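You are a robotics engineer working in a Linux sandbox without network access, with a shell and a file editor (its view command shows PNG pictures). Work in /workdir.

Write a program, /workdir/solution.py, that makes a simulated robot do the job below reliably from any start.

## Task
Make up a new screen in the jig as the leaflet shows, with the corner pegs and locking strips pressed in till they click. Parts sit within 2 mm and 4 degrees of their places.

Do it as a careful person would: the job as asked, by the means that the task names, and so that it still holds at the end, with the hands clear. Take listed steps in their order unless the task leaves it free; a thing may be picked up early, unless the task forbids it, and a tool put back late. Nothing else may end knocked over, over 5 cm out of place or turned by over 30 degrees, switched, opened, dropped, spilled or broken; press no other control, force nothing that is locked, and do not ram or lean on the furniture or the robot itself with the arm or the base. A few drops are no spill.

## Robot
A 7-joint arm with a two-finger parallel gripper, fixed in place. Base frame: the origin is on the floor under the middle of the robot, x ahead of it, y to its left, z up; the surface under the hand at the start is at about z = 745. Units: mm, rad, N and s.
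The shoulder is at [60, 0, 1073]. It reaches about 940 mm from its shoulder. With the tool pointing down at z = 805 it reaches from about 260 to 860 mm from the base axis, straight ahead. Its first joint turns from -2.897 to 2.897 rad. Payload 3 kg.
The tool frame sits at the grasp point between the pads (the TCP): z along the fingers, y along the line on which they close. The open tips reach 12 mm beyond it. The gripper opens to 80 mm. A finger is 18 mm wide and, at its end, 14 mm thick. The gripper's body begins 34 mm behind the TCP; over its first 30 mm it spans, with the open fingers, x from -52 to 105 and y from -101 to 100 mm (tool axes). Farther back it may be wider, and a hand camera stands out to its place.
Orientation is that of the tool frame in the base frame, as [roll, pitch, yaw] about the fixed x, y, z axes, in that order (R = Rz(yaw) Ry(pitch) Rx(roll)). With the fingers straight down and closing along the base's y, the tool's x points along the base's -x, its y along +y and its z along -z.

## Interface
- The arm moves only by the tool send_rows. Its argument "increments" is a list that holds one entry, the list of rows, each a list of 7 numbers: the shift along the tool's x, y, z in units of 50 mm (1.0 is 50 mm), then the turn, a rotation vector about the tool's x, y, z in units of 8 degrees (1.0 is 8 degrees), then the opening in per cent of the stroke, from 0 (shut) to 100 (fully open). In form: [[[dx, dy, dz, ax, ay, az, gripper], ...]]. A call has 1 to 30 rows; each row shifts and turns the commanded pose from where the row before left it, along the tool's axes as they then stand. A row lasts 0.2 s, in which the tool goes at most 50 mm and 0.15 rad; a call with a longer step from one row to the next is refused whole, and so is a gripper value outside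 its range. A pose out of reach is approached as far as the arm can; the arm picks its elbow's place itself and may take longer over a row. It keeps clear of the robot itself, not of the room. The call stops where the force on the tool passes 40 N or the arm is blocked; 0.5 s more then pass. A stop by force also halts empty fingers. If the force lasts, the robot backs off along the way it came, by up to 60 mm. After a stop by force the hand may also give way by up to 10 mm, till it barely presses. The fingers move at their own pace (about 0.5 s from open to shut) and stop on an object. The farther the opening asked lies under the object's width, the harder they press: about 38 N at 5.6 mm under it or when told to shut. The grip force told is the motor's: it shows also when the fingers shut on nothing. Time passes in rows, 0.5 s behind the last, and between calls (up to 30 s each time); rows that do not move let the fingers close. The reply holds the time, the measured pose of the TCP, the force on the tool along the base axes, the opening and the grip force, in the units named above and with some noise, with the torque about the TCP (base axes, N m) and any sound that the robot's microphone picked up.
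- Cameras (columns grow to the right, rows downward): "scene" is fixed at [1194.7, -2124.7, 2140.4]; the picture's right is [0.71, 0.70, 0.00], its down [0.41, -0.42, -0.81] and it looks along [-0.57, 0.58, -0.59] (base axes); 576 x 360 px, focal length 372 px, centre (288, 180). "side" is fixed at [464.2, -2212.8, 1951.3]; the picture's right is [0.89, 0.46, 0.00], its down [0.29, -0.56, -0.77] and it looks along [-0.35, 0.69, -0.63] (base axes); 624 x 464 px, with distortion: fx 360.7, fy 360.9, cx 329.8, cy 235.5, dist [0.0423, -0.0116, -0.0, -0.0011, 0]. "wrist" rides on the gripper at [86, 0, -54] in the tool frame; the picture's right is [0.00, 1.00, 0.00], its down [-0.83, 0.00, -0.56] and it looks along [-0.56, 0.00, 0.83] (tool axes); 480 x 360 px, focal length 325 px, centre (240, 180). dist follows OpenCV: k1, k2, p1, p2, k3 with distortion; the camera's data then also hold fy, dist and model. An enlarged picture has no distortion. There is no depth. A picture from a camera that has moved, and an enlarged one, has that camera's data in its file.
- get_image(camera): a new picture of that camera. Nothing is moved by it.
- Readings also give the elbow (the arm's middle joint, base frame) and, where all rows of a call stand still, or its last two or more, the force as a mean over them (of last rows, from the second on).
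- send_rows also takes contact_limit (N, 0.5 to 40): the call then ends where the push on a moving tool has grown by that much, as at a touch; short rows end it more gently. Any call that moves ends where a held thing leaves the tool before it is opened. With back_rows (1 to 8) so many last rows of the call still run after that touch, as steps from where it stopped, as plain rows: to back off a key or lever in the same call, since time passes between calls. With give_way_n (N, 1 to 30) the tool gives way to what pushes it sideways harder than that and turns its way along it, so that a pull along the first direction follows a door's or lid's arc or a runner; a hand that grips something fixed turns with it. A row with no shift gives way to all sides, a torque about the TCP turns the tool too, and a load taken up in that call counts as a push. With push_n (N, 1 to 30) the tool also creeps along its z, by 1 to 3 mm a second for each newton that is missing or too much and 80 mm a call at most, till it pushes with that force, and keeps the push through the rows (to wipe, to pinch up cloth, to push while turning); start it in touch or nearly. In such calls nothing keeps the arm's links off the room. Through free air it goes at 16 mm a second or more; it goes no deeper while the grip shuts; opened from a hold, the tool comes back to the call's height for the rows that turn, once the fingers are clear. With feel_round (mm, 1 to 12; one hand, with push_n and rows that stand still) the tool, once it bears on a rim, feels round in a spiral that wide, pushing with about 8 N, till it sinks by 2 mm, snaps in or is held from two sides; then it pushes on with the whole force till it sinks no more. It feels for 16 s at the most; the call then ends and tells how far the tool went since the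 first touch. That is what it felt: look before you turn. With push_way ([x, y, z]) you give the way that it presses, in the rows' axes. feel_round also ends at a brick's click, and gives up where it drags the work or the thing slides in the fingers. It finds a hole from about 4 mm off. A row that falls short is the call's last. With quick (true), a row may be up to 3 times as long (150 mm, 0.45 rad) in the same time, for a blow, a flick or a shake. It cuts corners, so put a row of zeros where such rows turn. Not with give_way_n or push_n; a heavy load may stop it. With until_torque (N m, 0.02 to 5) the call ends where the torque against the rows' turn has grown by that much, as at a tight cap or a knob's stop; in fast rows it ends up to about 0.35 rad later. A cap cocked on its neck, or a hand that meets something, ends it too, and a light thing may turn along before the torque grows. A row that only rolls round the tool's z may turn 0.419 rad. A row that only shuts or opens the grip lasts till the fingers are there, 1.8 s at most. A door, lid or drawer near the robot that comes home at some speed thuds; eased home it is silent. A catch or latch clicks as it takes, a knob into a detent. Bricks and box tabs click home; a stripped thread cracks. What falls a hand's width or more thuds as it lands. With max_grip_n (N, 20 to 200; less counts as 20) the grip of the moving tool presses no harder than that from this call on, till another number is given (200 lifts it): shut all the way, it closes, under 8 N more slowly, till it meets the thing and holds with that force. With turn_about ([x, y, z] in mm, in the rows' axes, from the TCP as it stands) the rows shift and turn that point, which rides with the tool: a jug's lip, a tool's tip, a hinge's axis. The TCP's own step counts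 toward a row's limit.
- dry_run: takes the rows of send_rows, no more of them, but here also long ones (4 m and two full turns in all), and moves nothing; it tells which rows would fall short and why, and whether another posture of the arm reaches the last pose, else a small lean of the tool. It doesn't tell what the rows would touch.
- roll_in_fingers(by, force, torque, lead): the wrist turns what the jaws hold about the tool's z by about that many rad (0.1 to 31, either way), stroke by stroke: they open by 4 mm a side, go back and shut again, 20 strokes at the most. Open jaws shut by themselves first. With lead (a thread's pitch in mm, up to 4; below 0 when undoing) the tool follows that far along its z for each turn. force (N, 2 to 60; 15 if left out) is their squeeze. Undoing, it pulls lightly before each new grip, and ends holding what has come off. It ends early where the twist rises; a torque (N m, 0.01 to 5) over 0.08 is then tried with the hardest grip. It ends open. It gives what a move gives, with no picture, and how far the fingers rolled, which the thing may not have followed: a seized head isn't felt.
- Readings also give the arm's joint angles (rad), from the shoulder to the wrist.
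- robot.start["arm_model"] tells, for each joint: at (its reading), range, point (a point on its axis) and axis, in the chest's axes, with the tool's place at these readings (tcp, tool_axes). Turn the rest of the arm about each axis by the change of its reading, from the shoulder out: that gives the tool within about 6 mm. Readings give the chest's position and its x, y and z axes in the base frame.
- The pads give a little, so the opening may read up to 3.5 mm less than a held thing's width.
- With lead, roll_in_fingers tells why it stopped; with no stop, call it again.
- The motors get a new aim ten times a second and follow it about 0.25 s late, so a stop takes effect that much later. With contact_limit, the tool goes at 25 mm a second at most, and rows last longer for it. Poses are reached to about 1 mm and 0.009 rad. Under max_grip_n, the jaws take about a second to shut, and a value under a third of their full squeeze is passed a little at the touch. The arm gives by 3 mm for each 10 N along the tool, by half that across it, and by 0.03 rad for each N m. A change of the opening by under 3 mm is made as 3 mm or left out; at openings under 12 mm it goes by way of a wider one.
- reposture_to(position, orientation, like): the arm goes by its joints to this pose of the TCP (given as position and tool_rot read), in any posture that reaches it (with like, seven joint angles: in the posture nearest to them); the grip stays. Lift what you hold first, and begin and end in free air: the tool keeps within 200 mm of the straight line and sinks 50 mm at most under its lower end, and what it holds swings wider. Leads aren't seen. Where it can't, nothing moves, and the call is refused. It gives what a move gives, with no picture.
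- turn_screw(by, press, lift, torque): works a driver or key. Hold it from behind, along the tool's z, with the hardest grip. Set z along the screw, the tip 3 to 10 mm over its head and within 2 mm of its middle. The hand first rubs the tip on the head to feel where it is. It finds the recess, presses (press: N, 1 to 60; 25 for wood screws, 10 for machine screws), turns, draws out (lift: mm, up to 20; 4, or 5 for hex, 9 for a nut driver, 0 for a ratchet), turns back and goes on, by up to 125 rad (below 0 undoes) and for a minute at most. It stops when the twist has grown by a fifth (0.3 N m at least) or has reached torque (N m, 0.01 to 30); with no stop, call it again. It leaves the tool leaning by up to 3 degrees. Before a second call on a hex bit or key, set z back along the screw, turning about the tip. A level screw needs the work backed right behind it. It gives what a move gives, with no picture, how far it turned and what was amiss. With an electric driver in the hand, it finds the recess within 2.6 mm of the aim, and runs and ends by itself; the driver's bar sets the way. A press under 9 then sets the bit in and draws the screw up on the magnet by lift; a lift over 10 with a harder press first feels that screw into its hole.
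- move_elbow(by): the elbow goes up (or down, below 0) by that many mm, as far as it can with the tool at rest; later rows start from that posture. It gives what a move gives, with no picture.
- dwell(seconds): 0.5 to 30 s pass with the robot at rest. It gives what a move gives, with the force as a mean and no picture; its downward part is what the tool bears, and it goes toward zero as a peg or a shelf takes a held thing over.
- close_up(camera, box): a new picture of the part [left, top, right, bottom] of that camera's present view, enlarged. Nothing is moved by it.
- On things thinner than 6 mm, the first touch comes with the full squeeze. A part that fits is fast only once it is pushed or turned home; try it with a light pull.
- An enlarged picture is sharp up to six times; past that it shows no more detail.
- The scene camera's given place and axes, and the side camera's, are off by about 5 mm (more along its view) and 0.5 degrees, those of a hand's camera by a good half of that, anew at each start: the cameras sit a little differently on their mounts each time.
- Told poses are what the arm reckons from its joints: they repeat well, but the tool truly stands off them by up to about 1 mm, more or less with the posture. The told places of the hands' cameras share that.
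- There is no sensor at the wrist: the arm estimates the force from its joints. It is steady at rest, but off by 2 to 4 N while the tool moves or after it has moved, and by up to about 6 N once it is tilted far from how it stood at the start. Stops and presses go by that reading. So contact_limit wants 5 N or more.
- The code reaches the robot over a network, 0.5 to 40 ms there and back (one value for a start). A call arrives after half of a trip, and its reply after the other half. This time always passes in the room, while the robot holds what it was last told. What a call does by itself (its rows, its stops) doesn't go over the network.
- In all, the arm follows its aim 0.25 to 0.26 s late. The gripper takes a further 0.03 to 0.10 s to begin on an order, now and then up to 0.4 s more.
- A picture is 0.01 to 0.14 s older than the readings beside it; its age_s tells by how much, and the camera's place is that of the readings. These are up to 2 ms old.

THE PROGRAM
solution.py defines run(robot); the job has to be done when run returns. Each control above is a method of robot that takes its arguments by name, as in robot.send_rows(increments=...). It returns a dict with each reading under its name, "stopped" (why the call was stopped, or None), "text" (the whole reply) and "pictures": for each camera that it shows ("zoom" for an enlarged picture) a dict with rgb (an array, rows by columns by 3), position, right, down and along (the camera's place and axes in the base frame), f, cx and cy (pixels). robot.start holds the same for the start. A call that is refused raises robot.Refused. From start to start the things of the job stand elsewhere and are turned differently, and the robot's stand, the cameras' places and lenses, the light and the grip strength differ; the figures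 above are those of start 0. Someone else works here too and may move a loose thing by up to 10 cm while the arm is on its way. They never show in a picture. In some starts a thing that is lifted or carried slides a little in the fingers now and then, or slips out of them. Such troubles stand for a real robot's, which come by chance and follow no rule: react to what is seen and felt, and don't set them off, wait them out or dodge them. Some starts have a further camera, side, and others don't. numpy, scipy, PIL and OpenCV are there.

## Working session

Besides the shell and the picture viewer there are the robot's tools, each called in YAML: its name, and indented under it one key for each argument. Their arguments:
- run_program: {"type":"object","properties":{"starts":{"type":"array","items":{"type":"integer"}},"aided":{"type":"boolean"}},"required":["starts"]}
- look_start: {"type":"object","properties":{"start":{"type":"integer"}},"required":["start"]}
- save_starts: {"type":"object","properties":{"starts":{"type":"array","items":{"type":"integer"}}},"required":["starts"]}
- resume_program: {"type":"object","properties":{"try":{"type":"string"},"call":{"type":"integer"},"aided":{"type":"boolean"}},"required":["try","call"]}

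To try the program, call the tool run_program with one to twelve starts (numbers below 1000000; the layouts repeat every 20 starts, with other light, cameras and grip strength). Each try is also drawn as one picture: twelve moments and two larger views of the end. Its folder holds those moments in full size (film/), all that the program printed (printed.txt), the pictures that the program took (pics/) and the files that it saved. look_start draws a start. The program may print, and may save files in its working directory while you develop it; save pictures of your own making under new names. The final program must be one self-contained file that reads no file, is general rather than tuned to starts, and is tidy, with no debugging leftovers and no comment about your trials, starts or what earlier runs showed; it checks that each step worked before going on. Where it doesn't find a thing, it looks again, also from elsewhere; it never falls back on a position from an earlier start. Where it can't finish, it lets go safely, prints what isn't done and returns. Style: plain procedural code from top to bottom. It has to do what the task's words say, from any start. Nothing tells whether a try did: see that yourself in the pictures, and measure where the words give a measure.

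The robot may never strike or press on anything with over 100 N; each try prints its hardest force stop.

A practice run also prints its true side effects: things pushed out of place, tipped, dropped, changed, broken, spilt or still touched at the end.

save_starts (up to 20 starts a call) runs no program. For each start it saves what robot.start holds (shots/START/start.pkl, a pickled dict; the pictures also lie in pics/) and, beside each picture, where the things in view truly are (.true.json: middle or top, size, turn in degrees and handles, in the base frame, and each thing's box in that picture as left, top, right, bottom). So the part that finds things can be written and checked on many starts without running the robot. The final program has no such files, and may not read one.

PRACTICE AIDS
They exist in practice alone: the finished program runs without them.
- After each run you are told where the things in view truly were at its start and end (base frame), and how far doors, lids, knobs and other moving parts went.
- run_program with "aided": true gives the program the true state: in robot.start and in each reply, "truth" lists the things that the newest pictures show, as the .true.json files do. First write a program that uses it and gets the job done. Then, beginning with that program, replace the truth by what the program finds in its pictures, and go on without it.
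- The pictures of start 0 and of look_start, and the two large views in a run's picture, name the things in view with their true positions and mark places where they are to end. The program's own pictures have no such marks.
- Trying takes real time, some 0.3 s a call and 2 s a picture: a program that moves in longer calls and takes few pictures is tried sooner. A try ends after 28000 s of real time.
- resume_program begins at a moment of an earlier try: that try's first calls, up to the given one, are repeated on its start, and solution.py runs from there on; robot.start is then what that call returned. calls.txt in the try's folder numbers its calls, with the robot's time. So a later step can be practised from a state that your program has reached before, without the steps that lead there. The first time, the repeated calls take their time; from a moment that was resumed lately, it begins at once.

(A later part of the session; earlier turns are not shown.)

```bash
cd /workdir; cat src/e_plan.py
```

```text
# ---------------------------------------------------------------- choosing grasps and stop-overs

# For each kind: how far above its home it is let go, how far outward of it, and by how much
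# it is in its seat by then.
SEATS = {'long rail': (0, 0.5, 7), 'short rail': (0, 0, 11), 'peg': (10, 0, 9),
         'mesh panel': (0, 0, 7), 'strip': (2, 0, 5.5)}


def goals_for(kind):
    """The free places for a kind of part, going by where the parts under them have come to lie."""
    above, outward, _ = SEATS[kind]
    under = [t['pose'][:3, 3] for t in STATE['things'] if t.get('home') and t['kind'] != kind]
    offset, goals = np.mean(under or [np.zeros(3)], axis=0) * [1, 1, 0], []
    holes = [apply(t['pose'], np.array([88 * s, 0, 0])) for t in things_of('short rail') for s in SIDES]
    for home in HOMES[kind]:
        goal = moved(home, offset + upward(above) + outward * unit(home[:3, 3] * [1, 1, 0]))
        if kind == 'short rail':
            goal[0, 3] -= offset[0] / 2
        if kind == 'peg':
            goal[:2, 3] += (min(holes, key=lambda hole: norm(hole - home[:3, 3])) - goal[:3, 3])[:2] / 2
        if not any(t.get('home') and norm((t['pose'] - home)[:2, 3]) < 10 for t in things_of(kind)):
            goals.append(goal)
    return goals


def is_seated(thing, goal):
    """Whether a part stands at a goal, square, and with no corner caught on anything."""
    kind, pose = thing['kind'], thing['pose']
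    points = VERTICES[kind][:8] if kind in ('peg', 'strip') else VERTICES[kind]
    too_high = (apply(pose, points) - apply(goal, points))[:, 2].max()
    askew = 0 if kind == 'peg' else abs((inv(goal) @ pose)[1, 0]) * points[:, 0].max()
    if norm((pose - goal)[:3, 3]) < 15: note('seat?', (pose - goal)[:3, 3], too_high, askew)  #D
    return pose[2, 2] > 0.97 and too_high < 3.3 and askew < 2.5 and norm((pose - goal)[:2, 3]) < 2.8


def grasps_of(kind):
    """Tool poses in a part's frame, with the part's width between the pads and a cost."""
    grasps = []

    def add(face, floor, width, offsets, tilts, off_cost, extra=0):
        """Grasps from one face, with the finger tips ending at `floor` along its normal."""
        for tilt in tilts:
            reach = 12 * np.cos(np.radians(tilt)) + 9.3 * np.sin(np.radians(abs(tilt)))
            grasps.extend((face @ shift(offset, 0, floor + reach) @ turn(x=180) @ turn(y=tilt), width,
                           abs(offset) * off_cost + (tilt / 25) ** 2 + extra) for offset in offsets)

    if kind == 'mesh panel':
        for side in SIDES:
            add(shift(y=73 * side), 3, 4, [0], (-20, -10, 0, 10, 20), 0)
    elif kind == 'strip':
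        offsets, tilts = (-34, -26, -16, -8, 0, 8, 16, 26, 34), (-20, -10, 0, 10, 20, 30)
        add(np.eye(4), -3.7, 14, offsets, tilts, 0.03)
        add(turn(x=180), -4, 14, offsets, tilts, 0.01)
        add(turn(x=180), 7, 4.3, offsets[::2], (-10, 0, 10), 0.01, 6)
        for side in SIDES:
            add(shift(z=-3.75) @ turn(x=90 * side), -5.6, 18.5, offsets, tilts, 0.01)
            add(turn(x=90 * side), 3, 11, offsets[::2], (-10, 0, 10), 0.01, 10)
    elif kind == 'peg':
        for face in turn(y=90), turn(y=-90):
            add(face, -6.6, 16, (-6, -3, 0, 3, 6), (-35, -28, -21, -14, -7, 0, 10, 20, 35), 0.15)
            add(face, -4.5, 16, (-3, 0, 3), (-28, -21, -14, -7, 0, 10, 20, 35), 0.15)
            for skew in 0, -12, 12, -25, 25, -38, 38:
                add(shift(z=-9.5) @ face @ turn(z=90 + skew), -6.6, 31, (-5, -2.5, 0, 2.5, 5),
                    (-15, 0, 15), 0.2, abs(skew) / 4)
            for skew in -22, 22, -37, 37:
                add(face @ turn(z=skew), -6.6, 22, (-5, -2.5, 0, 2.5, 5), (-15, 0, 15), 0.2, abs(skew) / 4)
        add(np.eye(4), -4, 16, [0], (-20, -10, 0, 10, 20), 0)
        add(turn(x=180), -4.5, 16, [0], (-28, -21, -10, 0, 10, 20, 28), 0)
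    else:
        end = 105 if kind == 'long rail' else 90
        add(np.eye(4), -7.5, 24, range(-end, end + 1, 15), (-20, -10, 0, 10, 20, 30), 0.06)
    return tuple(np.array(column) for column in zip(*grasps))


def twins(kind, pose):
    """The poses that are the same to a part's shape."""
    if kind != 'peg':
        return [pose, pose @ turn(z=180)]
    if abs(pose[2, 2]) > 0.9:
        return [pose @ turn(z=angle) for angle in range(0, 360, 15)]
    level = np.degrees(np.arctan2(pose[2, 1], pose[2, 0]))
    return [pose @ turn(z=level + angle) for angle in (0, 180, 12, -12, 168, 192)]


def spread_for(width):
    return np.maximum(width + 7, 16)


def rate_poses(poses, openings, others):
    """For tool poses: a cost, which is infinite where the hand cannot come and go, and a posture."""
    cost, joints = np.full(len(poses), np.inf), np.zeros((len(poses), 7))
    left = np.nonzero((poses[:, 2, 2] < 0.03) & (np.abs(poses[:, 2, 1]) < 0.3))[0]

    def hand_gap(poses, finger_lift):
        gaps = clearance(poses, HAND, others, 9) - 3
        for opening in np.unique(openings[left]):
            k = openings[left] == opening
            gaps[k] = np.minimum(gaps[k], clearance(moved(poses[k], upward(finger_lift)),
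                                                    fingers(opening), others, 6))
        return gaps

    for lift, back in (0, 0), (12, 0), (35, 0), (0, 15), (0, 45), (0, 80):
        left = left[hand_gap(moved(poses[left], upward(lift) + back * way_out(poses[left])), 0) > 0.7]
    if len(left):
        poses = poses[left]
        joints[left], good = inverse(poses)
        gaps = arm_clearance(joints[left], others)
        good &= gaps > 5
        for above in moved(poses, upward(HOVER)), moved(poses, APPROACH * way_out(poses)):
            good[good] = inverse(above[good], joints[left][good])[1] if good.any() else []
        cost[left] = (3 * np.abs(poses[:, 2, 1]) + (6 - hand_gap(poses, 4)) ** 2 / 8
                      + strain(joints[left]) + 2 * np.clip(1 - gaps / 25, 0, 1))
        cost[left[~good]] = np.inf
    return cost, joints


def ways_to_hold(thing, places, grasps):
    """For each place and grasp: the least cost, and the part's pose and the posture for it."""
    tools, widths, _ = grasps
    alike = [twins(thing['kind'], place) for place in places]
    parts, starts = np.concatenate(alike), np.cumsum([0, *map(len, alike)])
    cost, joints = rate_poses((parts[:, None] @ tools).reshape(-1, 4, 4),
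                              np.tile(spread_for(widths), len(parts)), obstacles(thing))
    cost, joints = cost.reshape(len(parts), -1), joints.reshape(len(parts), -1, 7)
    best = np.array([a + cost[a:b].argmin(axis=0) for a, b in zip(starts, starts[1:])])
    return cost[best, np.arange(len(tools))], parts[best], joints[best, np.arange(len(tools))]


def free_places(thing, rest):
    """Places near a part where it can be put down in the pose `rest`, with room all round."""
    others, places, taken = obstacles(thing), [], []
    spots = [(x, y) for x in range(-400, 401, 40) for y in range(-160, 130, 40)]
    spots.sort(key=lambda spot: norm(spot) + norm(spot - thing['pose'][:2, 3]) / 2)
    roomy = SOLIDS[thing['kind']] + np.outer(SIDES, 14 * (np.abs(rest[2, :3]) < 0.7))
    for x, y in spots:
        floor = PLATE_TOP if abs(x) < 152 and abs(y) < 112 else 0
        poses = np.array([shift(x, y, floor) @ turn(z=yaw) @ rest for yaw in range(0, 360, 30)])
        free = clearance(moved(poses, upward(3 + 14 * (thing['kind'] == 'peg' and rest[2, 2] < -0.3))),
                         roomy, others) > 2
        if free.any() and len(taken) < 14 and all(norm(np.subtract((x, y), t)) > 70 for t in taken):
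            taken.append((x, y))
            places += list(poses[free])
    return places


def stop_overs(thing):
    """Places where a part can be put down to be taken in another way."""
    kind = thing['kind']
    places = free_places(thing, {'strip': shift(z=44) @ turn(y=90), 'peg': shift(z=8) @ turn(y=90),
                                 'mesh panel': shift(z=7.7)}.get(kind, shift(z=11)))
    if kind == 'peg':
        holes = np.array([shift(x, y, 28 + SEATS[kind][0]) for x, y in HOLDER_HOLES])
        places += list(holes[clearance(holes, SOLIDS[kind][:1], obstacles(thing)) > 4])
    return places


def best_way(thing, goals, others, grasps):
    """The first move of the best way to a goal, perhaps by way of other places."""
    table, parts, joints = ways_to_hold(thing, [thing['pose'], *goals, *others], grasps)
    table += grasps[2] / 2 + 2
    table[1:1 + len(goals)] += grasps[2] * ('rail' in thing['kind'])
    to_go = np.full(len(table), np.inf)
    to_go[1:1 + len(goals)] = 0
    for _ in range(3):
        onward = (table[1:] + to_go[1:, None]).min(axis=0)
        to_go = np.minimum(to_go, (table + onward).min(axis=1))
    total = table[0] + table[1:] + to_go[1:, None]
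    place, grasp = np.unravel_index(np.argmin(total), total.shape)
    return dict(cost=total.min(), grasp=grasps[0][grasp], width=grasps[1][grasp],
                start=parts[0, grasp], pick_joints=joints[0, grasp],
                goal=parts[place + 1, grasp], place_joints=joints[place + 1, grasp])


def plan_carry(thing, goals):
    """How best to take a part towards one of the goals; the cost is infinite if there is no way."""
    grasps = tools, _, cost = grasps_of(thing['kind'])
    cost += CHANCE.uniform(0, 3 * min(thing['setbacks'], 3), len(tools))  # so as not to fail alike
    if thing['kind'] == 'peg' and thing['pose'][2, 2] < -0.9:
        goals = free_places(thing, shift(z=11) @ turn(y=125))  # let go like this, it topples
        return best_way(thing, goals, [], grasps)
    ends = np.isfinite(ways_to_hold(thing, [thing['pose'], *goals], grasps)[0])
    way = best_way(thing, goals, [], grasps)
    if way['cost'] > 8 and ends[0].any():
        way = best_way(thing, goals, stop_overs(thing), [a[ends.any(axis=0)] for a in grasps])
        if np.isinf(way['cost']):
            way = best_way(thing, goals, stop_overs(thing), grasps)
    return way


def plan_drag(thing):
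    """How best to drag a part, with the shut finger tips on top of it, to where it can be taken."""
    kind, pose, others = thing['kind'], thing['pose'], obstacles(thing)
    shifts = np.array([turn(z=angle)[:3, 0] * far
                       for far in (25, 50, 80, 120) for angle in range(0, 360, 20)])
    slim = SOLIDS[kind] - np.outer(SIDES, [1.5] * 3)
    for share in np.linspace(0.1, 1.1, 11):
        shifts = shifts[clearance(moved(pose, share * shifts + upward(1)), slim, others) > 0]
    for aside in CORNERS:
        ends = pose[:2, 3] + shifts[:, :2] + 12 * np.array(aside)
        safe = (np.abs(ends[:, 0]) < 480) & (ends[:, 1] > TABLE_EDGE + 10)
        shifts = shifts[safe & (surface_at(ends) >= surface_at([pose[:3, 3]]))]
    if not len(shifts):
        return dict(cost=np.inf)
    grasps = grasps_of(kind)
    gain = (ways_to_hold(thing, moved(pose, shifts), grasps)[0] + grasps[2]).min(axis=1)

    points = BODIES[kind][0] if kind in BODIES else VERTICES[kind][:16]
    top = upward(apply(pose, points)[:, 2].max() - pose[2, 3])
    reach = 0 if kind == 'peg' else min(points[:, 0].max() - 12, 70)
    touches = [(moved(turn(z=yaw) @ turn(x=180) @ turn(y=tilt) @ shift(9 * np.sign(tilt), 0, -12),
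                      pose[:3, 3] + top + along * reach * pose[:3, 0]), 2 * abs(along) + abs(tilt) / 30)
               for along in (0, -0.5, 0.5, -1, 1) for yaw in range(0, 360, 15)
               for tilt in range(-45, 46, 15)]
    tools, cost = (np.array(column) for column in zip(*touches))
    effort, joints = rate_poses(tools, np.zeros(len(tools)), others)
    best = np.argsort(cost + effort)[:24]
    ends = moved(tools[best, None], shifts).reshape(-1, 4, 4)
    total = (rate_poses(ends, np.zeros(len(ends)), others)[0].reshape(len(best), -1)
             + (cost + effort)[best, None] + gain + norm(shifts, axis=1) / 60)
    touch, k = np.unravel_index(np.argmin(total), total.shape)
    return dict(cost=total.min(), tool=tools[best[touch]], joints=joints[best[touch]], by=shifts[k])
```

```bash
cd /workdir; cat src/f_steps.py
```

```text
# ---------------------------------------------------------------- looking round

def facing(yaw, tilt):
    """Rates the camera's poses by how far they are turned from one with this yaw and tilt."""
    wanted = turn(z=yaw) @ turn(x=180) @ turn(y=tilt) @ STATE['mount']
    return lambda eyes: 4 * norm(rotvec(eyes @ inv(wanted)), axis=1)


def steep(eyes):
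    return 6 * (1 + eyes[:, 2, 2])


def point_at(spot, others):
    """Brings the shut finger tips to 6 mm over a spot. Returns the tool's pose for touching it."""
    poses = np.array([shift(*spot + upward(12)) @ turn(z=yaw) @ turn(x=180) for yaw in range(0, 360, 15)])
    cost, joints = rate_poses(moved(poses, upward(1)), np.zeros(len(poses)), others)
    if np.isinf(cost.min()):
        raise Trouble('the hand cannot get there')
    k = np.argmin(cost + 0.3 * np.abs(joints - joints_now()).sum(axis=1))
    set_opening(0)
    travel(inverse(moved(poses[k], upward(30))[None], joints[k])[0][0])
    if not move(moved(poses[k], upward(6)), contact_limit=10):
        raise Trouble('the hand met something on its way')
    return poses[k]


def feel_height():
    """Touches the jig's plate, to learn its height as the arm reckons it."""
    pose = point_at(upward(PLATE_TOP), obstacles())
    move(moved(pose, upward(-5)), step=1, contact_limit=6)
    move(moved(tool(), upward(-2)), step=1)
    error = (tool() - pose)[2, 3]
    note('height', error, STATE['reading']['contact_force'])  #D
    move(moved(pose, upward(HOVER)))
    if abs(error) < 4:
        STATE['jig'] = STATE['jig'] @ shift(z=error)
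        STATE['aim'] = shift(z=-error) @ STATE['aim']


def locate_jig():
    """Finds the jig, then measures it and the camera's place on the hand from several sides."""
    pictures, pose = [], None
    for reach, headings in (480, (50, 10, -30)), (600, (-10, 30, 70)), (420, (110, -70, -110)):
        for heading in headings:
            view = turn(z=heading) @ shift(reach, 0, BENCH_Z + 485) @ turn(y=180) @ turn(y=20)
            travel(inverse(view[None])[0][0])
            pictures.append(take_picture())
        pose = jig_in(pictures)
        if pose is not None:
            break
    else:
        raise Trouble('the jig was not found')
    STATE['jig'], pictures = pose, []
    for _ in range(2):
        for y, far, yaw, tilt in [(-30, 450, -90, 30), (0, 330, 0, 20), (-100, 220, 0, 0),
                                  (-100, 220, -90, 0), (-100, 220, 180, 0), (0, 330, 180, 20),
                                  (-100, 330, 90, 20)]:
            pictures.append(look_at(np.array([0, y, 0]), far, facing(yaw, tilt)))
        if calibrate(pictures, 6) > 0.6:
            feel_height()
            calibrate(pictures, 0.03)
            return
    raise Trouble('the jig could not be measured')


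def pictures_of_bench(far):
    """Pictures from above that between them show all of the bench where parts may lie."""
    fixed, pictures = obstacles(*STATE['things']), []
    unseen = grid_points(np.arange(-525, 526, 25), np.arange(-240, 261, 25), 12)
    unseen = unseen[(np.abs(unseen[:, 0]) > 240) | (unseen[:, 1] < 160)]
    unseen[:, 2] = surface_at(unseen).clip(0) + 12

    def misses_much(eyes):
        local = (near - eyes[:, None, :3, 3]) @ eyes[:, :3, :3]
        across, down = np.moveaxis(local[..., :2] / local[..., 2:], 2, 0)
        return steep(eyes) - 5 * np.mean((np.abs(across) < 0.7) & (np.abs(down + 0.12) < 0.4), axis=1)

    while len(unseen) and len(pictures) < 16:
        near = unseen[norm(unseen - unseen[np.argmin(unseen[:, 0])], axis=1) < 0.8 * far]
        pictures.append(look_at(near.mean(axis=0), far, misses_much))
        eye = eye_of(pictures[-1])
        seen = in_sight(pictures[-1], eye, unseen, fixed)[1] & (unit(eye[:3, 3] - unseen)[:, 2] > 0.75)
        unseen = unseen[~seen & (norm(unseen - near.mean(axis=0), axis=1) > 40)]
    return pictures


def forget(thing):
    STATE['things'] = [other for other in STATE['things'] if other is not thing]


def survey(far):
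    """Looks over the whole bench: drops the loose parts that are gone and adds those it finds."""
    set_opening(16)
    pictures = pictures_of_bench(far)
    for thing in STATE['things']:
        kind, views = thing['kind'], nearest_views(pictures, thing['pose'][:3, 3])
        if not thing.get('home'):
            pose, score = identify(views, kind, [thing['pose']], obstacles(thing))
            if score < SURE[kind] - 0.05 or norm((pose - thing['pose'])[:3, 3]) > 5:
                note('gone', kind, six(thing['pose']), six(pose), score)  #D
                forget(thing)
    for kind in SEARCH:
        if len(things_of(kind)) < len(HOMES[kind]):
            find_parts(pictures, kind)
    note('SURVEY', far, len(pictures), [len(things_of(kind)) for kind in HOMES])  #D
    STATE.setdefault('surveys', []).append(([p['call'] for p in pictures], [dict(t) for t in STATE['things']]))  #D


def inspect(thing):
    """Measures a part from two sides at close range."""
    kind, pose = thing['kind'], thing['pose']
    far = 170 if kind in ('peg', 'strip') else 270
    first = look_at(pose[:3, 3], far, steep)
    lengthwise = pose[:3, 2 if kind == 'peg' else 0]

    def slanted(eyes):
        apart = np.degrees(np.arccos(np.clip(eyes[:, :3, 2] @ eye_of(first)[:3, 2], -1, 1)))
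        return np.abs(apart - 42) / 6 + 3 * np.abs(np.abs(eyes[:, :3, 2] @ lengthwise) - 0.5)

    pictures = [first, look_at(pose[:3, 3], far, slanted)]
    yaw = np.degrees(np.arctan2(lengthwise[1], lengthwise[0]))
    guesses = [pose] + resting_poses(kind, *pose[:2, 3], yaw)
    found, score = identify(pictures, kind, guesses, obstacles(thing))
    note('inspect', kind, six(pose), '->', six(found), score, 'settled', six(inv(found) @ settled(kind, found))[:3])  #D
    STATE.setdefault('looks', []).append((kind, pose, found, [p['call'] for p in pictures], [dict(t) for t in STATE['things'] if t is not thing]))  #D
    if score < SURE[kind] - 0.1:
        forget(thing)
        STATE['phantoms'].append(thing)
        raise Trouble(f'the {kind} is not where it was')
    thing['pose'] = settled(kind, found)


# ---------------------------------------------------------------- handling

def is_holding():
    return STATE['held'] is not None and STATE['reading']['gripper_width'] > 1.5


def let_go():
    """Opens the fingers a little and backs away."""
    if STATE['opening'] == 0:
        set_opening(spread_for(STATE['reading']['gripper_width'] + 1))
    STATE['held'] = None
    move(moved(tool(), APPROACH * way_out(tool())), step=10)


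def look_in_hand():
    """Measures how the held part lies in the fingers, and allows for it if it has slid."""
    thing, hand, picture = STATE['held'], tool(), take_picture()
    held, others = inv(STATE['grasp']), obstacles(thing)

    def refit(x, z, pitch_spread, favour):
        pose, score, _ = fit([picture], thing['kind'], hand @ shift(x, 0, z) @ held,
                             [2, .7, 1, .2, pitch_spread, .4], (5, 3, 2, 1.2, 0.8, 0.6), others, hand)
        return score + favour, score, inv(hand) @ pose

    found = [refit(0, 0, 0.01, 0.2), refit(0, 0, 4, 0.12)]
    if max(found[0][1], found[1][1]) < 0.7:
        found += [refit(x, z, 3, 0) for x, z in [(0, 5), (0, 10), (-4, 4), (4, 4), (-6, 0), (6, 0)]]
    _, score, seen = max(found, key=lambda entry: entry[0])
    note('in hand', *[x for f in found[:1] for x in ((f[2] - held)[:3, 3], f[1])], *(['SLID', np.r_[(seen - held)[:3, 3], 0, np.degrees(rotvec(seen @ inv(held)))[1], 0], score] if seen is not found[0][2] else []), STATE['reading']['gripper_width'])  #D
    STATE.setdefault('hands', []).append((thing['kind'], hand @ held, hand @ seen, picture['call']))  #D
    if score > 0.55:
        held = turn(y=np.degrees(rotvec(seen @ inv(held))[1])) @ held
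        held[[0, 2], 3] = seen[[0, 2], 3]
        STATE['grasp'] = inv(held)


def pick(thing, way):
    """Takes a part as planned and lifts it."""
    kind, pose = thing['kind'], way['start'] @ way['grasp']
    set_opening(spread_for(way['width']))
    travel(inverse(moved(pose, APPROACH * way_out(pose))[None], way['pick_joints'])[0][0])
    if not (move(moved(pose, 7 * way_out(pose)), contact_limit=10)
            and move(pose, step=1.5, contact_limit=8)):
        if norm((tool() - pose)[:3, 3]) > 3:
            raise Trouble(f'the hand met something on its way to the {kind}')
        move(moved(tool(), upward(0.7)))
    set_opening(0)
    note('gripped', six(inv(pose) @ tool())[:3], STATE['reading']['gripper_width'])  #D
    least = min(way['width'], 16) if kind == 'peg' else way['width']
    if not least - 3.6 < STATE['reading']['gripper_width'] < way['width'] + 3:
        raise Trouble(f'the {kind} is not in the fingers')
    STATE.update(held=thing, grasp=way['grasp'])
    if not move(moved(pose, upward(HOVER)), step=10):
        raise Trouble(f'the {kind} did not come up')
    STATE['snaps'] = 0


def hover(goal, joints):
    travel(inverse(moved(goal @ STATE['grasp'], upward(HOVER))[None], joints)[0][0])


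def lower(goal, depth, sway):
    """Lowers the held part by `depth` into its seat, swaying it lightly over the seat's rim.

    Returns by how much it stays too high."""
    grasp = STATE['grasp']
    if move(moved(goal, upward(depth + 2)) @ grasp, contact_limit=10):
        if sway:
            heights = np.arange(depth + 1.2, min(depth - 3.5, 3), -0.085)
            path = [moved(goal @ turn(z=0.25 * sway * np.sin(0.4 * k)),
                          [sway * np.sin(0.9 * k), sway * np.sin(0.62 * k), height])
                    for k, height in enumerate(heights)]
            move(*[pose @ grasp for pose in path], moved(goal, upward(heights[-1])) @ grasp)
        move(moved(goal, upward(-1)) @ grasp, step=2, contact_limit=8)
    if not is_holding():
        raise Trouble('the part slipped out of the fingers')
    STATE['held']['pose'] = tool() @ inv(grasp)
    note('down', sway, (STATE['held']['pose'] - goal)[:3, 3], STATE['reading']['contact_force'])  #D
    return (STATE['held']['pose'] - goal)[2, 3]


def carry(thing, way):
    """Takes a part to where it was planned to go, or back to where it was if that fails."""
    kind, goal = thing['kind'], way['goal']
    depth, sways = SEATS[kind][2], (1.3, 2, 2.7) if kind in EDGES else (0, 1.5, 3)
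    if goal[2, 2] < 0.9 or goal[2, 3] < 15:
        depth, sways = 5, (0, 0)
    pick(thing, way)
    try:
        for sway in sways:
            hover(goal, way['place_joints'])
            look_in_hand()
            if lower(goal, depth, sway) < min(2.5, depth / 2):
                let_go()
                return
            move(moved(tool(), upward(HOVER - 10)), step=10)
        raise Trouble(f'the {kind} could not be put down')
    except Trouble:
        if is_holding():
            hover(way['start'], way['pick_joints'])
            lower(way['start'], 8, 0)
        raise


def drag(thing, way):
    """Drags a part over the bench with the shut finger tips."""
    pose = way['tool']
    set_opening(0)
    travel(inverse(moved(pose, APPROACH * way_out(pose))[None], way['joints'])[0][0])
    if not move(moved(pose, upward(6)), contact_limit=10):
        raise Trouble(f"the hand met something on its way to the {thing['kind']}")
    move(moved(pose, upward(-6)), step=1, contact_limit=6)
    pressed = moved(tool(), upward(-3))
    note('touch', (tool() - pose)[:3, 3], STATE['reading']['contact_force'], joints_now())  #D
    move(pressed)
    move(moved(pressed, way['by']), step=5, contact_limit=15)
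    note('dragged', (tool() - pose)[:3, 3], STATE['reading']['contact_force'])  #D
    thing['pose'] = moved(thing['pose'], (tool() - pressed)[:3, 3] * [1, 1, 0])
    move(moved(tool(), upward(HOVER)), step=10)


def press(thing):
    """Presses on a peg or strip with the shut finger tips, ever harder, till it is heard to snap."""
    kind = thing['kind']
    pose = point_at(thing['pose'][:3, 3] + upward(SOLIDS[kind][0, 1, 2]), obstacles(thing))
    for depth in range(2, 34, 2):
        snapped = STATE['snaps'] > 0
        if not move(moved(pose, upward(-depth)), step=1) or snapped:
            break
    note('pressed', depth, (tool() - pose)[:3, 3], (tool() - pose)[2, 3] + thing['pose'][2, 3], STATE['reading']['contact_force'], STATE['snaps'])  #D
    thing['pose'] = moved(thing['pose'], upward(min(0, (tool() - pose)[2, 3])))
    move(moved(pose, upward(40)))
    if not STATE['snaps']:
        thing['jammed'] = True
        raise Trouble(f'the {kind} did not snap')


# ---------------------------------------------------------------- the job

def advance(thing):
    """Takes a part one step nearer to being home."""
    kind = thing['kind']
    inspect(thing)
    goals = goals_for(kind)
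    if any(is_seated(thing, goal) for goal in goals) and not thing.pop('jammed', False):
        if kind in ('peg', 'strip'):
            press(thing)
        thing['home'], STATE['snaps'] = True, 0
        note('HOME', kind, six(thing['pose']))  #D
        return
    loose = obstacles(thing, *FIXTURES[1:], *(t for t in STATE['things'] if t.get('home')))
    slim = SOLIDS[kind] - np.outer(SIDES, [1.5] * 3)
    goals = [goal for goal in goals if clearance(goal[None], slim, loose)[0] > 0] or goals
    way = plan_carry(thing, goals)
    if np.isfinite(way['cost']):
        note('PLAN', kind, way['cost'], six(way['grasp']), '->', six(way['goal']))  #D
        carry(thing, way)
    else:
        way = plan_drag(thing)
        if np.isinf(way['cost']):
            raise Trouble(f'there is no way to get hold of the {kind}')
        note('DRAG', kind, way['cost'], six(way['tool']), way['by'])  #D
        drag(thing, way)


def recover():
    """Sets down what the fingers still hold, and gets the hand clear."""
    if is_holding():
        move(moved(tool(), upward(-tool()[2, 3])), step=5, contact_limit=8)
        STATE['held']['pose'] = tool() @ inv(STATE['grasp'])
    if tool()[2, 3] < 120:
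        let_go()
    STATE['held'] = None


def left_to_do():
    """The kinds of part, in the leaflet's order, with how many of them are not yet home."""
    counts = {kind: len(homes) - sum(t.get('home', False) for t in things_of(kind))
              for kind, homes in HOMES.items()}
    return {kind: count for kind, count in counts.items() if count}


def assemble():
    """Brings the parts home kind by kind, and looks over the bench again after any trouble."""
    troubles, steps, must_look = 0, 0, True
    while left_to_do() and steps < 25:
        kind, thing = next(iter(left_to_do())), {}
        try:
            if must_look:
                survey((480, 480, 330, 400, 280)[troubles % 5])
            waiting = [t for t in things_of(kind) if not t.get('home')]
            if not waiting:
                raise Trouble(f'a {kind} is missing')
            thing = min(waiting, key=lambda t: norm((t['pose'] - tool())[:3, 3]) + 1000 * t['setbacks'])
            advance(thing)
            thing['setbacks'], steps, must_look = 0, steps + 1, False
            if thing.get('home'):
                troubles, steps = 0, 0
        except Trouble as trouble:
            note('TROUBLE', trouble)  #D
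            thing['setbacks'] = thing.get('setbacks', 0) + 1
            troubles, must_look = troubles + 1, True
            recover()
            if troubles == 15:
                raise


def run(robot):
    camera = robot.start['pictures']['wrist']
    STATE.update(robot=robot, reading=robot.start, jig=np.eye(4), things=[], phantoms=[],
                 held=None, opening=80.0, snaps=0)
    STATE['mount'] = inv(told_tool()) @ pose_of(camera['position'],
                                                [camera[k] for k in ('right', 'down', 'along')])
    STATE['aim'] = tool()
    load_arm(robot.start)
    try:
        locate_jig()
        assemble()
        look_at(np.zeros(3), 400, steep)
    except Trouble as trouble:
        print(f'Stopped: {trouble}.')
    missing = ', '.join(f'{count} x {kind}' for kind, count in left_to_do().items())
    print(f'Not done, these are not in place: {missing}.' if missing else 'The screen is made up.')
```

```bash
cd /workdir; cat src/d_vision.py src/z_debug.py; cat dev/t20.py; cat dev/ed.py; cat dev/summ.py; cat dev/fake.py; ls runs | tail -30
```

```text
# ---------------------------------------------------------------- fitting shapes to pictures

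NOTHING = np.zeros((0, 3)), np.zeros((0, 3, 3)), np.zeros((0, 3))


def picture_from(camera):
    rgb = camera['rgb'].astype(np.float32)
    return dict(image=cv2.GaussianBlur(rgb, (0, 0), 0.7), f=camera['f'],
                centre=np.array([camera['cx'], camera['cy']]) - 0.5,
                tool=told_tool(), opening=STATE['reading']['gripper_width'])


def eye_of(picture):
    return inv(STATE['jig']) @ picture['tool'] @ STATE['mount']


def project(picture, points):
    return points[:, :2] / np.maximum(points[:, 2:], 1) * picture['f'] + picture['centre']


def as_obstacles(pose, boxes, grow):
    return (apply(pose, boxes.mean(axis=1)), np.tile(pose[:3, :3], (len(boxes), 1, 1)),
            np.diff(boxes, axis=1)[:, 0] / 2 + grow)


def hidden(eye, points, others):
    """Which of the points the obstacles hide from the eye."""
    found = np.zeros(len(points), bool)
    for middle, axes, half in zip(*others):
        start, way = (eye - middle) @ axes, (points - eye) @ axes + 1e-9
        a, b = (-half - start) / way, (half - start) / way
        near, far = np.minimum(a, b).max(axis=1), np.maximum(a, b).min(axis=1)
        found |= (near < far) & (near < 1) & (far > 0)
    return found


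def in_sight(picture, eye, points, others):
    """The pixels of points, and which of them the picture shows."""
    local = apply(inv(eye), points)
    pixels = project(picture, local)
    shown = (local[:, 2] > 20) & (np.abs(pixels - picture['centre']) < picture['centre'] - 4).all(1)
    hand = as_obstacles(inv(STATE['jig']) @ picture['tool'], fingers(picture['opening'] + 4), 2)
    for boxes in hand, others:
        shown[shown] = ~hidden(eye[:3, 3], points[shown], boxes)
    return pixels, shown


def outline(picture, view, bodies):
    """The edges along which two joined convex bodies stand out in this view."""
    flat = [project(picture, apply(view, body)).astype(np.float32) for body in bodies]
    hulls = [cv2.convexHull(points, returnPoints=False)[:, 0] for points in flat]
    edges = []
    for k in 0, 1:
        rim, other = polygon(bodies[k][hulls[k]], 1.2), flat[1 - k][hulls[1 - k]]
        pixels = project(picture, apply(view, rim[:, :3]))
        edges.append(rim[[cv2.pointPolygonTest(other, tuple(p), True) < -0.3 for p in pixels]])
    return np.vstack(edges)


def match_edges(picture, eye, kind, pose, others, reach):
    """Looks across a part's visible edges, up to `reach` mm, for edges in the picture."""
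    view = inv(eye) @ pose
    edges = outline(picture, view, BODIES[kind]) if kind in BODIES else EDGES[kind]
    pixels, shown = in_sight(picture, eye, apply(pose, edges[:, :3]), others)
    if kind in EDGES:
        own = as_obstacles(np.eye(4), SOLIDS[kind], -0.55)
        shown &= ~hidden(inv(view)[:3, 3], edges[:, :3], own)
    edges, pixels = edges[shown], pixels[shown]
    if not len(edges):
        return edges, pixels, pixels, np.zeros(0), 1.0
    along = unit(project(picture, apply(view, edges[:, :3] + 0.1 * edges[:, 3:])) - pixels)
    across = along[:, ::-1] * [1, -1]
    reach = max(1.5, reach * picture['f'] / np.median(apply(view, edges[:, :3])[:, 2]))
    steps = np.arange(-np.ceil(reach) - 1, np.ceil(reach) + 1.1, 0.5)
    grid = (pixels[:, None, None] + steps[:, None, None] * across[:, None, None]
            + np.arange(-2, 3)[:, None] * along[:, None, None]).astype(np.float32)
    profile = cv2.remap(picture['image'], grid.reshape(len(edges), -1, 2), None, cv2.INTER_CUBIC,
                        borderMode=cv2.BORDER_REPLICATE).reshape(len(edges), -1, 5, 3).mean(axis=2)
    rise = profile[:, 2:] - profile[:, :-2]
    slope = np.maximum(rise @ TINTS[kind], 0) if kind in TINTS else norm(rise, axis=2)
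    before, here, after, steps = slope[:, :-2], slope[:, 1:-1], slope[:, 2:], steps[2:-2]
    peaks = (here >= after) & (here > before)
    best = np.arange(len(edges)), np.argmax(peaks * here ** 0.5 * np.exp(-(steps / reach) ** 2), 1)
    a, b, c = before[best], here[best], after[best]
    offset = steps[best[1]] + 0.5 * np.clip(0.5 * (a - c) / (a - 2 * b + c - 1e-9), -1, 1)
    weight = np.clip(b / 10, 0, 1) ** 2 * peaks[best]
    return edges, pixels + offset[:, None] * across, across, weight, reach


def adjust(pictures, kind, scene, spread, reaches, others):
    """Fits the numbers x in scene(x, picture) -> (eye, part's pose) to the pictures' edges.

    Returns them, the share of the visible edges that the pictures bear out, and their number."""
    spread, x = np.array(spread, float), np.zeros(len(spread))
    others = others[0], others[1], others[2] - 1.5

    def misses(x):
        views = [inv(eye) @ pose for eye, pose in (scene(x, p) for p in pictures)]
        return np.concatenate([((project(p, apply(view, m[0][:, :3])) - m[1]) * m[2]).sum(axis=1)
                               for p, view, m in zip(pictures, views, matches)])

    for reach in reaches:
        matches = [match_edges(p, scene(x, p)[0], kind, scene(x, p)[1], others, reach)
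                   for p in pictures]
        trust = np.concatenate([m[3] for m in matches])
        scale = np.concatenate([np.full(len(m[3]), m[4] / 4) for m in matches])
        if len(trust) < 15:
            return x, 0.0, 1000
        miss = left = misses(x)
        rates = np.stack([(misses(x + d) - miss) / 1e-3 for d in np.eye(len(x)) * 1e-3], axis=1)
        for _ in range(8):
            weight = trust / (1 + (left / scale) ** 2) * 0.25 / scale
            step = -np.linalg.solve(rates.T @ (rates * weight[:, None]) + np.diag(spread ** -2),
                                    rates.T @ (weight * miss) + x / spread ** 2)
            left = miss + rates @ step
        x = x + step
    borne = np.sqrt(trust) * np.exp(-(left / scale / 2) ** 2)
    lengthwise = np.concatenate([np.abs(m[0][:, 3]) > 0.999 for m in matches]) & (kind != 'peg')
    shares = [borne[group].mean() for group in (lengthwise, ~lengthwise) if group.any()]
    return x, np.mean(shares), len(borne)


def fit(pictures, kind, pose, spread, reaches, others, axes=np.eye(4)):
    """A part's pose fitted to pictures, its score, and the weight of evidence for it.

    The spread is given along and about `axes`."""
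    pivot = moved(axes, pose[:3, 3] - axes[:3, 3])
    rest, eyes = inv(pivot) @ pose, {id(p): eye_of(p) for p in pictures}
    x, score, count = adjust(pictures, kind, lambda x, p: (eyes[id(p)], pivot @ nudge(x) @ rest),
                             spread, reaches, others)
    return pivot @ nudge(x) @ rest, score, (score - 0.4) * count


def overlay(pictures, items, name, crop=None):  #D
    out = []  #D
    for p in pictures:  #D
        im = cv2.resize(p['image'].clip(0, 255).astype(np.uint8), None, fx=2, fy=2, interpolation=cv2.INTER_CUBIC)  #D
        for kind, pose in items:  #D
            e, m, a, w, r = match_edges(p, eye_of(p), kind, pose, ([], [], []), 0.6)  #D
            u = project(p, apply(inv(eye_of(p)) @ pose, e[:, :3]))  #D
            for q, b, ww in zip(u, m, w):  #D
                cv2.circle(im, tuple(((q + .5) * 32 - 8).astype(int)), 16, (0, 255, 0) if norm(q - b) < 1 and ww > .1 else (255, 0, 0), -1, cv2.LINE_AA, 4)  #D
        if crop:  #D
            c = project(p, apply(inv(eye_of(p)), items[0][1][None, :3, 3]))[0] * 2  #D
            im = cv2.getRectSubPix(im, (crop, crop), tuple(c))  #D
        out.append(im)  #D
    if name: cv2.imwrite(name, np.hstack(out)[..., ::-1])  #D
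    return np.hstack(out)  #D
# ---------------------------------------------------------------- finding things from above

# For each kind: how many there are, the height to look at, and its patch and the patch's
# surroundings in steps of 2 mm.
SEARCH = {'mesh panel': (1, 8, (115, 83), (135, 97)), 'long rail': (2, 20, (137, 11), (147, 19)),
          'short rail': (2, 21, (99, 11), (109, 19)), 'strip': (6, 10, (43, 7), (51, 15)),
          'peg': (4, 5, (11, 5), (21, 15))}
SURE = {'mesh panel': 0.55, 'long rail': 0.6, 'short rail': 0.55, 'strip': 0.5, 'peg': 0.58}


def colours_on(picture, points, others):
    """The log colours at points, and which of the points the picture shows."""
    pixels, shown = in_sight(picture, eye_of(picture), points, others)
    columns, rows = np.round(pixels * shown[:, None]).astype(int).T
    return np.log(picture['image'][rows, columns].clip(1) + 4), shown


def grid_points(xs, ys, z):
    return np.stack(np.broadcast_arrays(xs, ys[:, None], z), axis=2).reshape(-1, 3).astype(float)


def best_patch(layer, inner, outer, angles):
    """Where a rectangle's mean most exceeds its surroundings': contrast, pixel and angle."""
    height, width = layer.shape
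    side, found = int(np.hypot(height, width)), []
    for angle in angles:
        spin = cv2.getRotationMatrix2D((width / 2, height / 2), float(angle), 1)
        spin[:, 2] += (side - width) / 2, (side - height) / 2
        spun = cv2.warpAffine(layer, spin, (side, side))
        within, around = (cv2.boxFilter(spun, -1, size, normalize=False) for size in (inner, outer))
        contrast = within / np.prod(inner) - (around - within) / (np.prod(outer) - np.prod(inner))
        _, top, _, pixel = cv2.minMaxLoc(contrast)
        found.append((top, *(cv2.invertAffineTransform(spin) @ [*pixel, 1]), angle))
    return max(found)


def jig_in(pictures):
    """The jig's pose in the base frame, from pictures; None if they do not show it."""
    STATE['jig'] = np.eye(4)
    xs = ys = np.arange(-900, 900, 4)
    points = grid_points(xs, ys, BENCH_Z - TABLE_TOP + PLATE_TOP)
    total, count = np.zeros(len(points)), np.zeros(len(points))
    for picture in pictures:
        colours, shown = colours_on(picture, points, NOTHING)
        red, green, blue = (colours - np.median(colours[shown], axis=0)).T
        total += shown * np.clip(blue - red, 0, 0.4) * (green > -1) * (blue - red < 0.7)
        count += shown
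    layer = (total / np.maximum(count, 1)).reshape(len(ys), -1).astype(np.float32)
    for _ in range(4):
        _, column, row, angle = best_patch(layer, (75, 55), (87, 67), range(0, 180, 3))
        pose = shift(xs[0] + 4 * column, ys[0] + 4 * row, BENCH_Z - TABLE_TOP) @ turn(z=angle)
        if inv(pose)[1, 3] > 0:
            pose = pose @ turn(z=180)
        pose, score, _ = fit(pictures, 'jig', pose, [8, 8, 4, .1, .1, 3], (12, 9, 6, 4, 3), NOTHING)
        note('jig', six(pose), score)  #D
        if score > 0.45:
            return pose
        cv2.circle(layer, (int(column), int(row)), 20, 0, -1)
    return None


def calibrate(pictures, height_spread):
    """Fits the camera's true place on the hand together with the jig's pose."""
    jig, mount = STATE['jig'], STATE['mount']
    x, score, _ = adjust(pictures, 'jig',
                         lambda x, p: (inv(jig) @ p['tool'] @ mount @ nudge(x[:6]), nudge(x[6:])),
                         [4, 4, 6, .5, .5, .5, 6, 6, height_spread, .03, .03, 1],
                         (14, 10, 7, 5, 3, 2, 1.2, 0.8, 0.6), NOTHING)
    STATE.update(jig=jig @ nudge(x[6:]), mount=mount @ nudge(x[:6]))
    note('calibrated', x, score, six(STATE['jig']))  #D
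    return score


def surface_at(points):
    """The height of the bench, or of what is fixed or home on it, under points."""
    loose = [t for t in STATE['things'] if not t.get('home')]
    middles, axes, halves = obstacles(FIXTURES[2], *loose)
    extents = (np.abs(axes) @ halves[..., None])[..., 0]
    under = (np.abs(middles[:, :2] - np.array(points)[:, None, :2]) < extents[:, :2]).all(axis=2)
    return np.where(under, (middles + extents)[:, 2], TABLE_TOP).max(axis=1)


def resting_poses(kind, x, y, yaw):
    """The ways in which a part that is seen at a spot may rest there."""
    floor = surface_at(np.add((x, y), 4 * np.array(CORNERS))).max()
    spot = shift(x, y, floor) @ turn(z=yaw)
    if kind == 'mesh panel':
        return [spot @ shift(z=7.7)]
    if kind == 'strip':
        in_slot = any((np.abs(inv(slot) @ spot)[1, [0, 3]] < (0.2, 6)).all()
                      and norm((slot - spot)[:2, 3]) < 30 for slot in RACK_SLOTS + HOMES[kind])
        return ([spot @ shift(z=5.5) @ turn(x=0 if in_slot and floor > PLATE_TOP else 180)]
                + [spot @ shift(z=7) @ turn(x=roll) @ shift(z=3.5) for roll in (-90, 90)])
    if kind == 'peg':
        return ([spot @ turn(z=angle) @ shift(z=8) @ turn(y=88) @ shift(z=4)
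                 for angle in range(0, 360, 30)] + [spot @ shift(z=6) @ turn(x=180)]
                + [spot @ shift(z=height) for height in (6, 13) if floor > 20])
    return [spot @ shift(along, 0, 11) @ turn(x=roll)
            for along in (0, -14, 14) for roll in (0, 90, -90, 180)]


def settled(kind, pose):
    """A measured pose, set level on the surface under it if it is nearly so."""
    points, level = BODIES[kind][0] if kind in BODIES else VERTICES[kind], pose.copy()
    if kind != 'peg':
        k = np.argmax(np.abs(pose[2, :3]))
        lean = np.degrees(np.cross(pose[:3, k], upward(np.sign(pose[2, k]))))
        level[:3, :3] = (turn(*lean) @ pose)[:3, :3]
    gap = (apply(level, points)[:, 2] - surface_at(apply(level, points))).min()
    level = moved(level, upward(-gap))
    return level if np.abs(apply(level, points) - apply(pose, points)).max() < 3 else pose


def identify(pictures, kind, guesses, others):
    """The pose of a part that the pictures bear out best, and how well they do."""
    spread = [5, 5, 4] + {'peg': [10, 10, 15], 'strip': [2, 2, 8]}.get(kind, [1, 1, 3])

    def better(poses, reaches):
        return sorted((fit(pictures, kind, pose, spread, reaches, others) for pose in poses),
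                      key=lambda found: -found[2])

    rough = better(guesses, (8, 6, 4, 2))
    return better([found[0] for found in rough[:3]], (4, 3, 2, 1.2, 0.9))[0][:2]


def likeness(kind, colours):
    """How much log colours, taken against the board's, look like a kind of part: 0 to 1."""
    red, green, blue = colours.T

    def ramp(value, start, width):
        return np.clip((value - start) / width, 0, 1)

    if kind == 'strip':
        return ramp(blue - red, 0.45, 0.3)
    if kind == 'peg':
        return ramp(-green, 0.4, 0.3) * ramp(blue - red, -0.1, 0.12) * ramp(red - blue, -0.7, 0.2)
    if kind == 'mesh panel':
        return np.maximum(ramp(green, 0.2, 0.1), ramp(2 * green - red - blue, 0.25, 0.2))
    return ramp(red, 0, 0.25) * ramp(red - blue, 0.1, 0.12) * ramp(red - green, 0.06, 0.06)


def layer_of(pictures, kind, xs, ys, z):
    """A map of likeness to a kind of part at one height, mostly from the steepest views."""
    points = grid_points(xs, ys, z)
    board = grid_points(np.arange(-460, 461, 12), np.arange(-200, 260, 12), 1)
    total, count = np.zeros((2, len(points)))
    for picture in pictures:
        sample, seen = colours_on(picture, board, obstacles())
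        colours, shown = colours_on(picture, points, obstacles(*FIXTURES[:2], *STATE['things']))
        rays = unit(eye_of(picture)[:3, 3] - points)
        if kind == 'peg':
            shown &= points[:, 1] - rays[:, 1] / rays[:, 2] * (z - TABLE_TOP) > TABLE_EDGE + 2
        weight = shown * rays[:, 2] ** 24
        total += weight * likeness(kind, colours - np.median(sample[seen], axis=0))
        count += weight
    return (total / (count + 1e-12)).reshape(len(ys), -1).astype(np.float32)


def nearest_views(pictures, point):
    showing = [p for p in pictures if in_sight(p, eye_of(p), point[None], NOTHING)[1][0]]
    return sorted(showing or pictures, key=lambda p: norm(eye_of(p)[:3, 3] - point))[:3]


def find_parts(pictures, kind):
    """Adds the parts of a kind that the pictures show and that are not yet known.

    If too few are sure, doubtful ones make up the number; they get a close look later."""
    number, height, inner, outer = SEARCH[kind]
    xs, ys, doubtful = np.arange(-600, 600, 2), np.arange(-246, 380, 2), []
    layer = layer_of(pictures, kind, xs, ys, height)
    layer = cv2.morphologyEx(layer, cv2.MORPH_CLOSE, np.ones((7, 7) if 'rail' in kind else (3, 3)))

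    def rub_out(thing):
        pixels = (apply(thing['pose'], VERTICES[thing['kind']])[:, :2] - (xs[0], ys[0])) / 2
        hull = cv2.convexHull(pixels.round().astype(np.int32))
        cv2.fillConvexPoly(layer, hull, 0)
        cv2.polylines(layer, [hull], True, 0, 3)

    for thing in STATE['things']:
        if thing['kind'].split()[-1] in kind or not thing.get('home'):
            rub_out(thing)
    if 'layers' in STATE: STATE['layers'].append(layer.copy())  #D
    for _ in range(number - len(things_of(kind)) + 5):
        contrast, column, row, yaw = best_patch(layer, inner, outer,
                                                range(0, 180, 20 if kind == 'peg' else 3))
        if contrast < 0.15 or len(things_of(kind)) == number:
            break
        spot = np.array([xs[0] + 2 * column, ys[0] + 2 * row, height])
        pose, score = identify(nearest_views(pictures, spot), kind,
                               resting_poses(kind, *spot[:2], yaw), obstacles())
        note('candidate', kind, spot[:2].round(), yaw, contrast, six(pose), score)  #D
        if score > SURE[kind]:
            STATE['things'].append(dict(kind=kind, pose=pose, setbacks=0))
            rub_out(STATE['things'][-1])
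        elif score > 0.3:
            doubtful.append((score, dict(kind=kind, pose=pose, setbacks=1)))
        cv2.circle(layer, (round(column), round(row)), inner[1], 0, -1)
    for _, thing in sorted(doubtful, key=lambda entry: -entry[0]):
        known = [t for t in STATE['things'] + STATE['phantoms'] if t['kind'] == kind]
        if (len(things_of(kind)) < number
                and all(norm((t['pose'] - thing['pose'])[:2, 3]) > 18 for t in known)):
            STATE['things'].append(thing)


def things_of(kind):
    return [thing for thing in STATE['things'] if thing['kind'] == kind]


job=run
def run(robot):
    import traceback
    t0=time.time()
    try: job(robot)
    except Exception: note(traceback.format_exc()[-700:]);print(STATE['log'][-1][-300:])
    note('END',round(time.time()-t0),'s real')
    open('log.txt','w').write('\n'.join(STATE['log']))
    pickle.dump({k:v for k,v in STATE.items() if k not in('robot','reading')},open('state.pkl','wb'))
import rp,sol,sys,time
from sol import *
run,kind,N=sys.argv[1],sys.argv[2],int(sys.argv[3]);hard=len(sys.argv)>4
rp.load(run);STATE['reading']=dict(gripper_width=16)
order=list(HOMES);base=[dict(kind=k,pose=h,home=True) for k in order[:order.index(kind)] for h in HOMES[k]]
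rng=np.random.default_rng(1);res=[];t0=time.time()
while len(res)<N:
    STATE['things']=list(base)
    x,y=(rng.uniform(-160,160),rng.uniform(-228,-112)) if kind=='peg' and hard else (rng.uniform(-465,465),rng.uniform(-228,230))
    R=resting_poses(kind,x,y,rng.uniform(0,360));pose=R[rng.integers(len(R))]
    if kind=='peg':pose=pose@turn(y=2) if abs(pose[2,2])<.5 else pose
    if pose[2,3]>12 or clearance(moved(pose,upward(.6))[None],SOLIDS[kind],obstacles())[0]<0: continue
    t=dict(kind=kind,pose=pose,setbacks=0);STATE['things'].append(t)
    w=plan_carry(t,goals_for(kind));r='carry'
    if np.isinf(w['cost']):
        w=plan_drag(t);r='drag' if np.isfinite(w['cost']) else 'NONE'
    res.append(r)
    if r!='carry':print(r,pose[:3,3].round(),'axis',pose[:3,2 if kind=='peg' else 0].round(1),'up',pose[2,2].round(1),'r',norm(apply(STATE['jig'],pose[:3,3])[:2]-[60,0]).round(),w.get('by',np.zeros(0)).round(),flush=True)
print(run,kind,{k:res.count(k) for k in set(res)},(time.time()-t0)/N)
def sub(f,a,b):
    f='/workdir/src/'+[n for n in __import__('os').listdir('/workdir/src') if n.startswith(f+'_')][0]
    s=open(f).read();assert s.count(a)==1,(f,a,s.count(a));open(f,'w').write(s.replace(a,b))
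import sys,glob,re
for d in sorted(glob.glob(f'/workdir/runs/{sys.argv[1]}*'),key=lambda d:int(d.split('start')[-1])):
    try: L=open(d+'/log.txt').read().splitlines()
    except Exception: print(d,'no log');continue
    o=[]
    for l in L:
        m=re.match(r'\[(\d+) \d+\] (.*)',l)
        if not m: o.append(l[-120:]);continue
        c,t=m.groups();n=[float(x) for x in re.findall(r'-?\d+\.?\d*',t)]
        if t.startswith('TROUBLE'): o.append(f'{c}:!'+t[8:].replace('the ',''))
        elif t.startswith('calib'): o.append(f'cal{n[12]:.2f}')
        elif t.startswith('DRAG'): o.append(f'{c}:DRAG {t[5:10]}')
        elif t.startswith('down') and n[3]>2.4: o.append(f'{c}:high{n[3]:.0f}')
        elif "SLID" in t and max(abs(n[4]),abs(n[6]),abs(n[8]))>2.5: o.append(f'{c}:slid({n[3]:.2f}>{n[10]:.2f} x{n[4]:.0f} z{n[6]:.0f} p{n[8]:.0f})')
        elif t.startswith('in hand') and n[3]<.45: o.append(f'{c}:hand{n[3]}')
        elif t.startswith('in hand') and max(abs(n[0]),abs(n[2]))>2.5: o.append(f'{c}:off({n[0]:.0f},{n[2]:.0f})')
        elif t.startswith('SURVEY') and n[2:]!=[2,2,4,1,6]: o.append(f'{c}:survey{"".join(str(int(x)) for x in n[2:])}')
        elif t.startswith('HOME'): o.append(t[5:7].upper() if t[5:7] in('lo','sh','me') else t[5].upper())
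        elif t.startswith('PLAN'): o.append('.')
        elif 'thud' in t or 'crack' in t: o.append(f'{c}:'+t[t.index('heard'):-2])
        elif 'passed its limit' in t: o.append(f'{c}:40N')
        elif t.startswith('END'): o.append(f'[{c} calls {n[0]:.0f}s]')
    print(d.split('start')[-1]+':',' '.join(o).replace('. ','.'))
import sol
from rp import *
def fake(joints):
    def setj(j):
        T=STATE['jig']@forward(np.array(j)[None])[0][0]
        STATE['reading']=dict(STATE.get('reading',{}),position=T[:3,3],tool_rot=Rotation.from_matrix(T[:3,:3]).as_euler('xyz'),gripper_width=16,**{'joint angles':np.array(j)})
    def call(c,**a):
        STATE['calls']+=1
        if c=='reposture_to':
            setj(a['like'])
            if STATE.get('verbose'): print(STATE['calls'],np.array(a['like']),np.round(a['position']))
        return dict(stopped=None,text='')
    def take():
        STATE['calls']+=1
        return dict(f=STATE['shots'][0]['f'],centre=STATE['shots'][0]['centre'],tool=told_tool(),opening=16,call=0)
    def mv(*goals,**k):
        setj(inverse(goals[-1][None],joints_now())[0][0]);STATE['aim']=goals[-1];return True
    sol.move=mv;sol.call=call;sol.take_picture=take;setj(joints)
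if __name__=='__main__':
  for s in 4,0,7:
    P=load(f'016_start{s}');STATE['things']=[];STATE['held']=None
    last=P[max(k for k in P if k<=37)];j=inverse((inv(STATE['jig'])@last['tool'])[None])[0][0];print(s,'from',j)
    fake(j);STATE.update(calls=38,verbose=1);pictures_of_bench(480)
  print(STATE['arm']['low'],STATE['arm']['high'])
012_start7
013_start11
014_start11
015_start11
016_start0
016_start19
016_start4
016_start7
017_start4
018_start0
018_start13
018_start14
018_start17
018_start2
018_start4
018_start6
018_start7
019_start2
020_start0
020_start1
020_start10
020_start11
020_start12
020_start15
020_start2
020_start3
020_start5
020_start7
020_start8
020_start9
```

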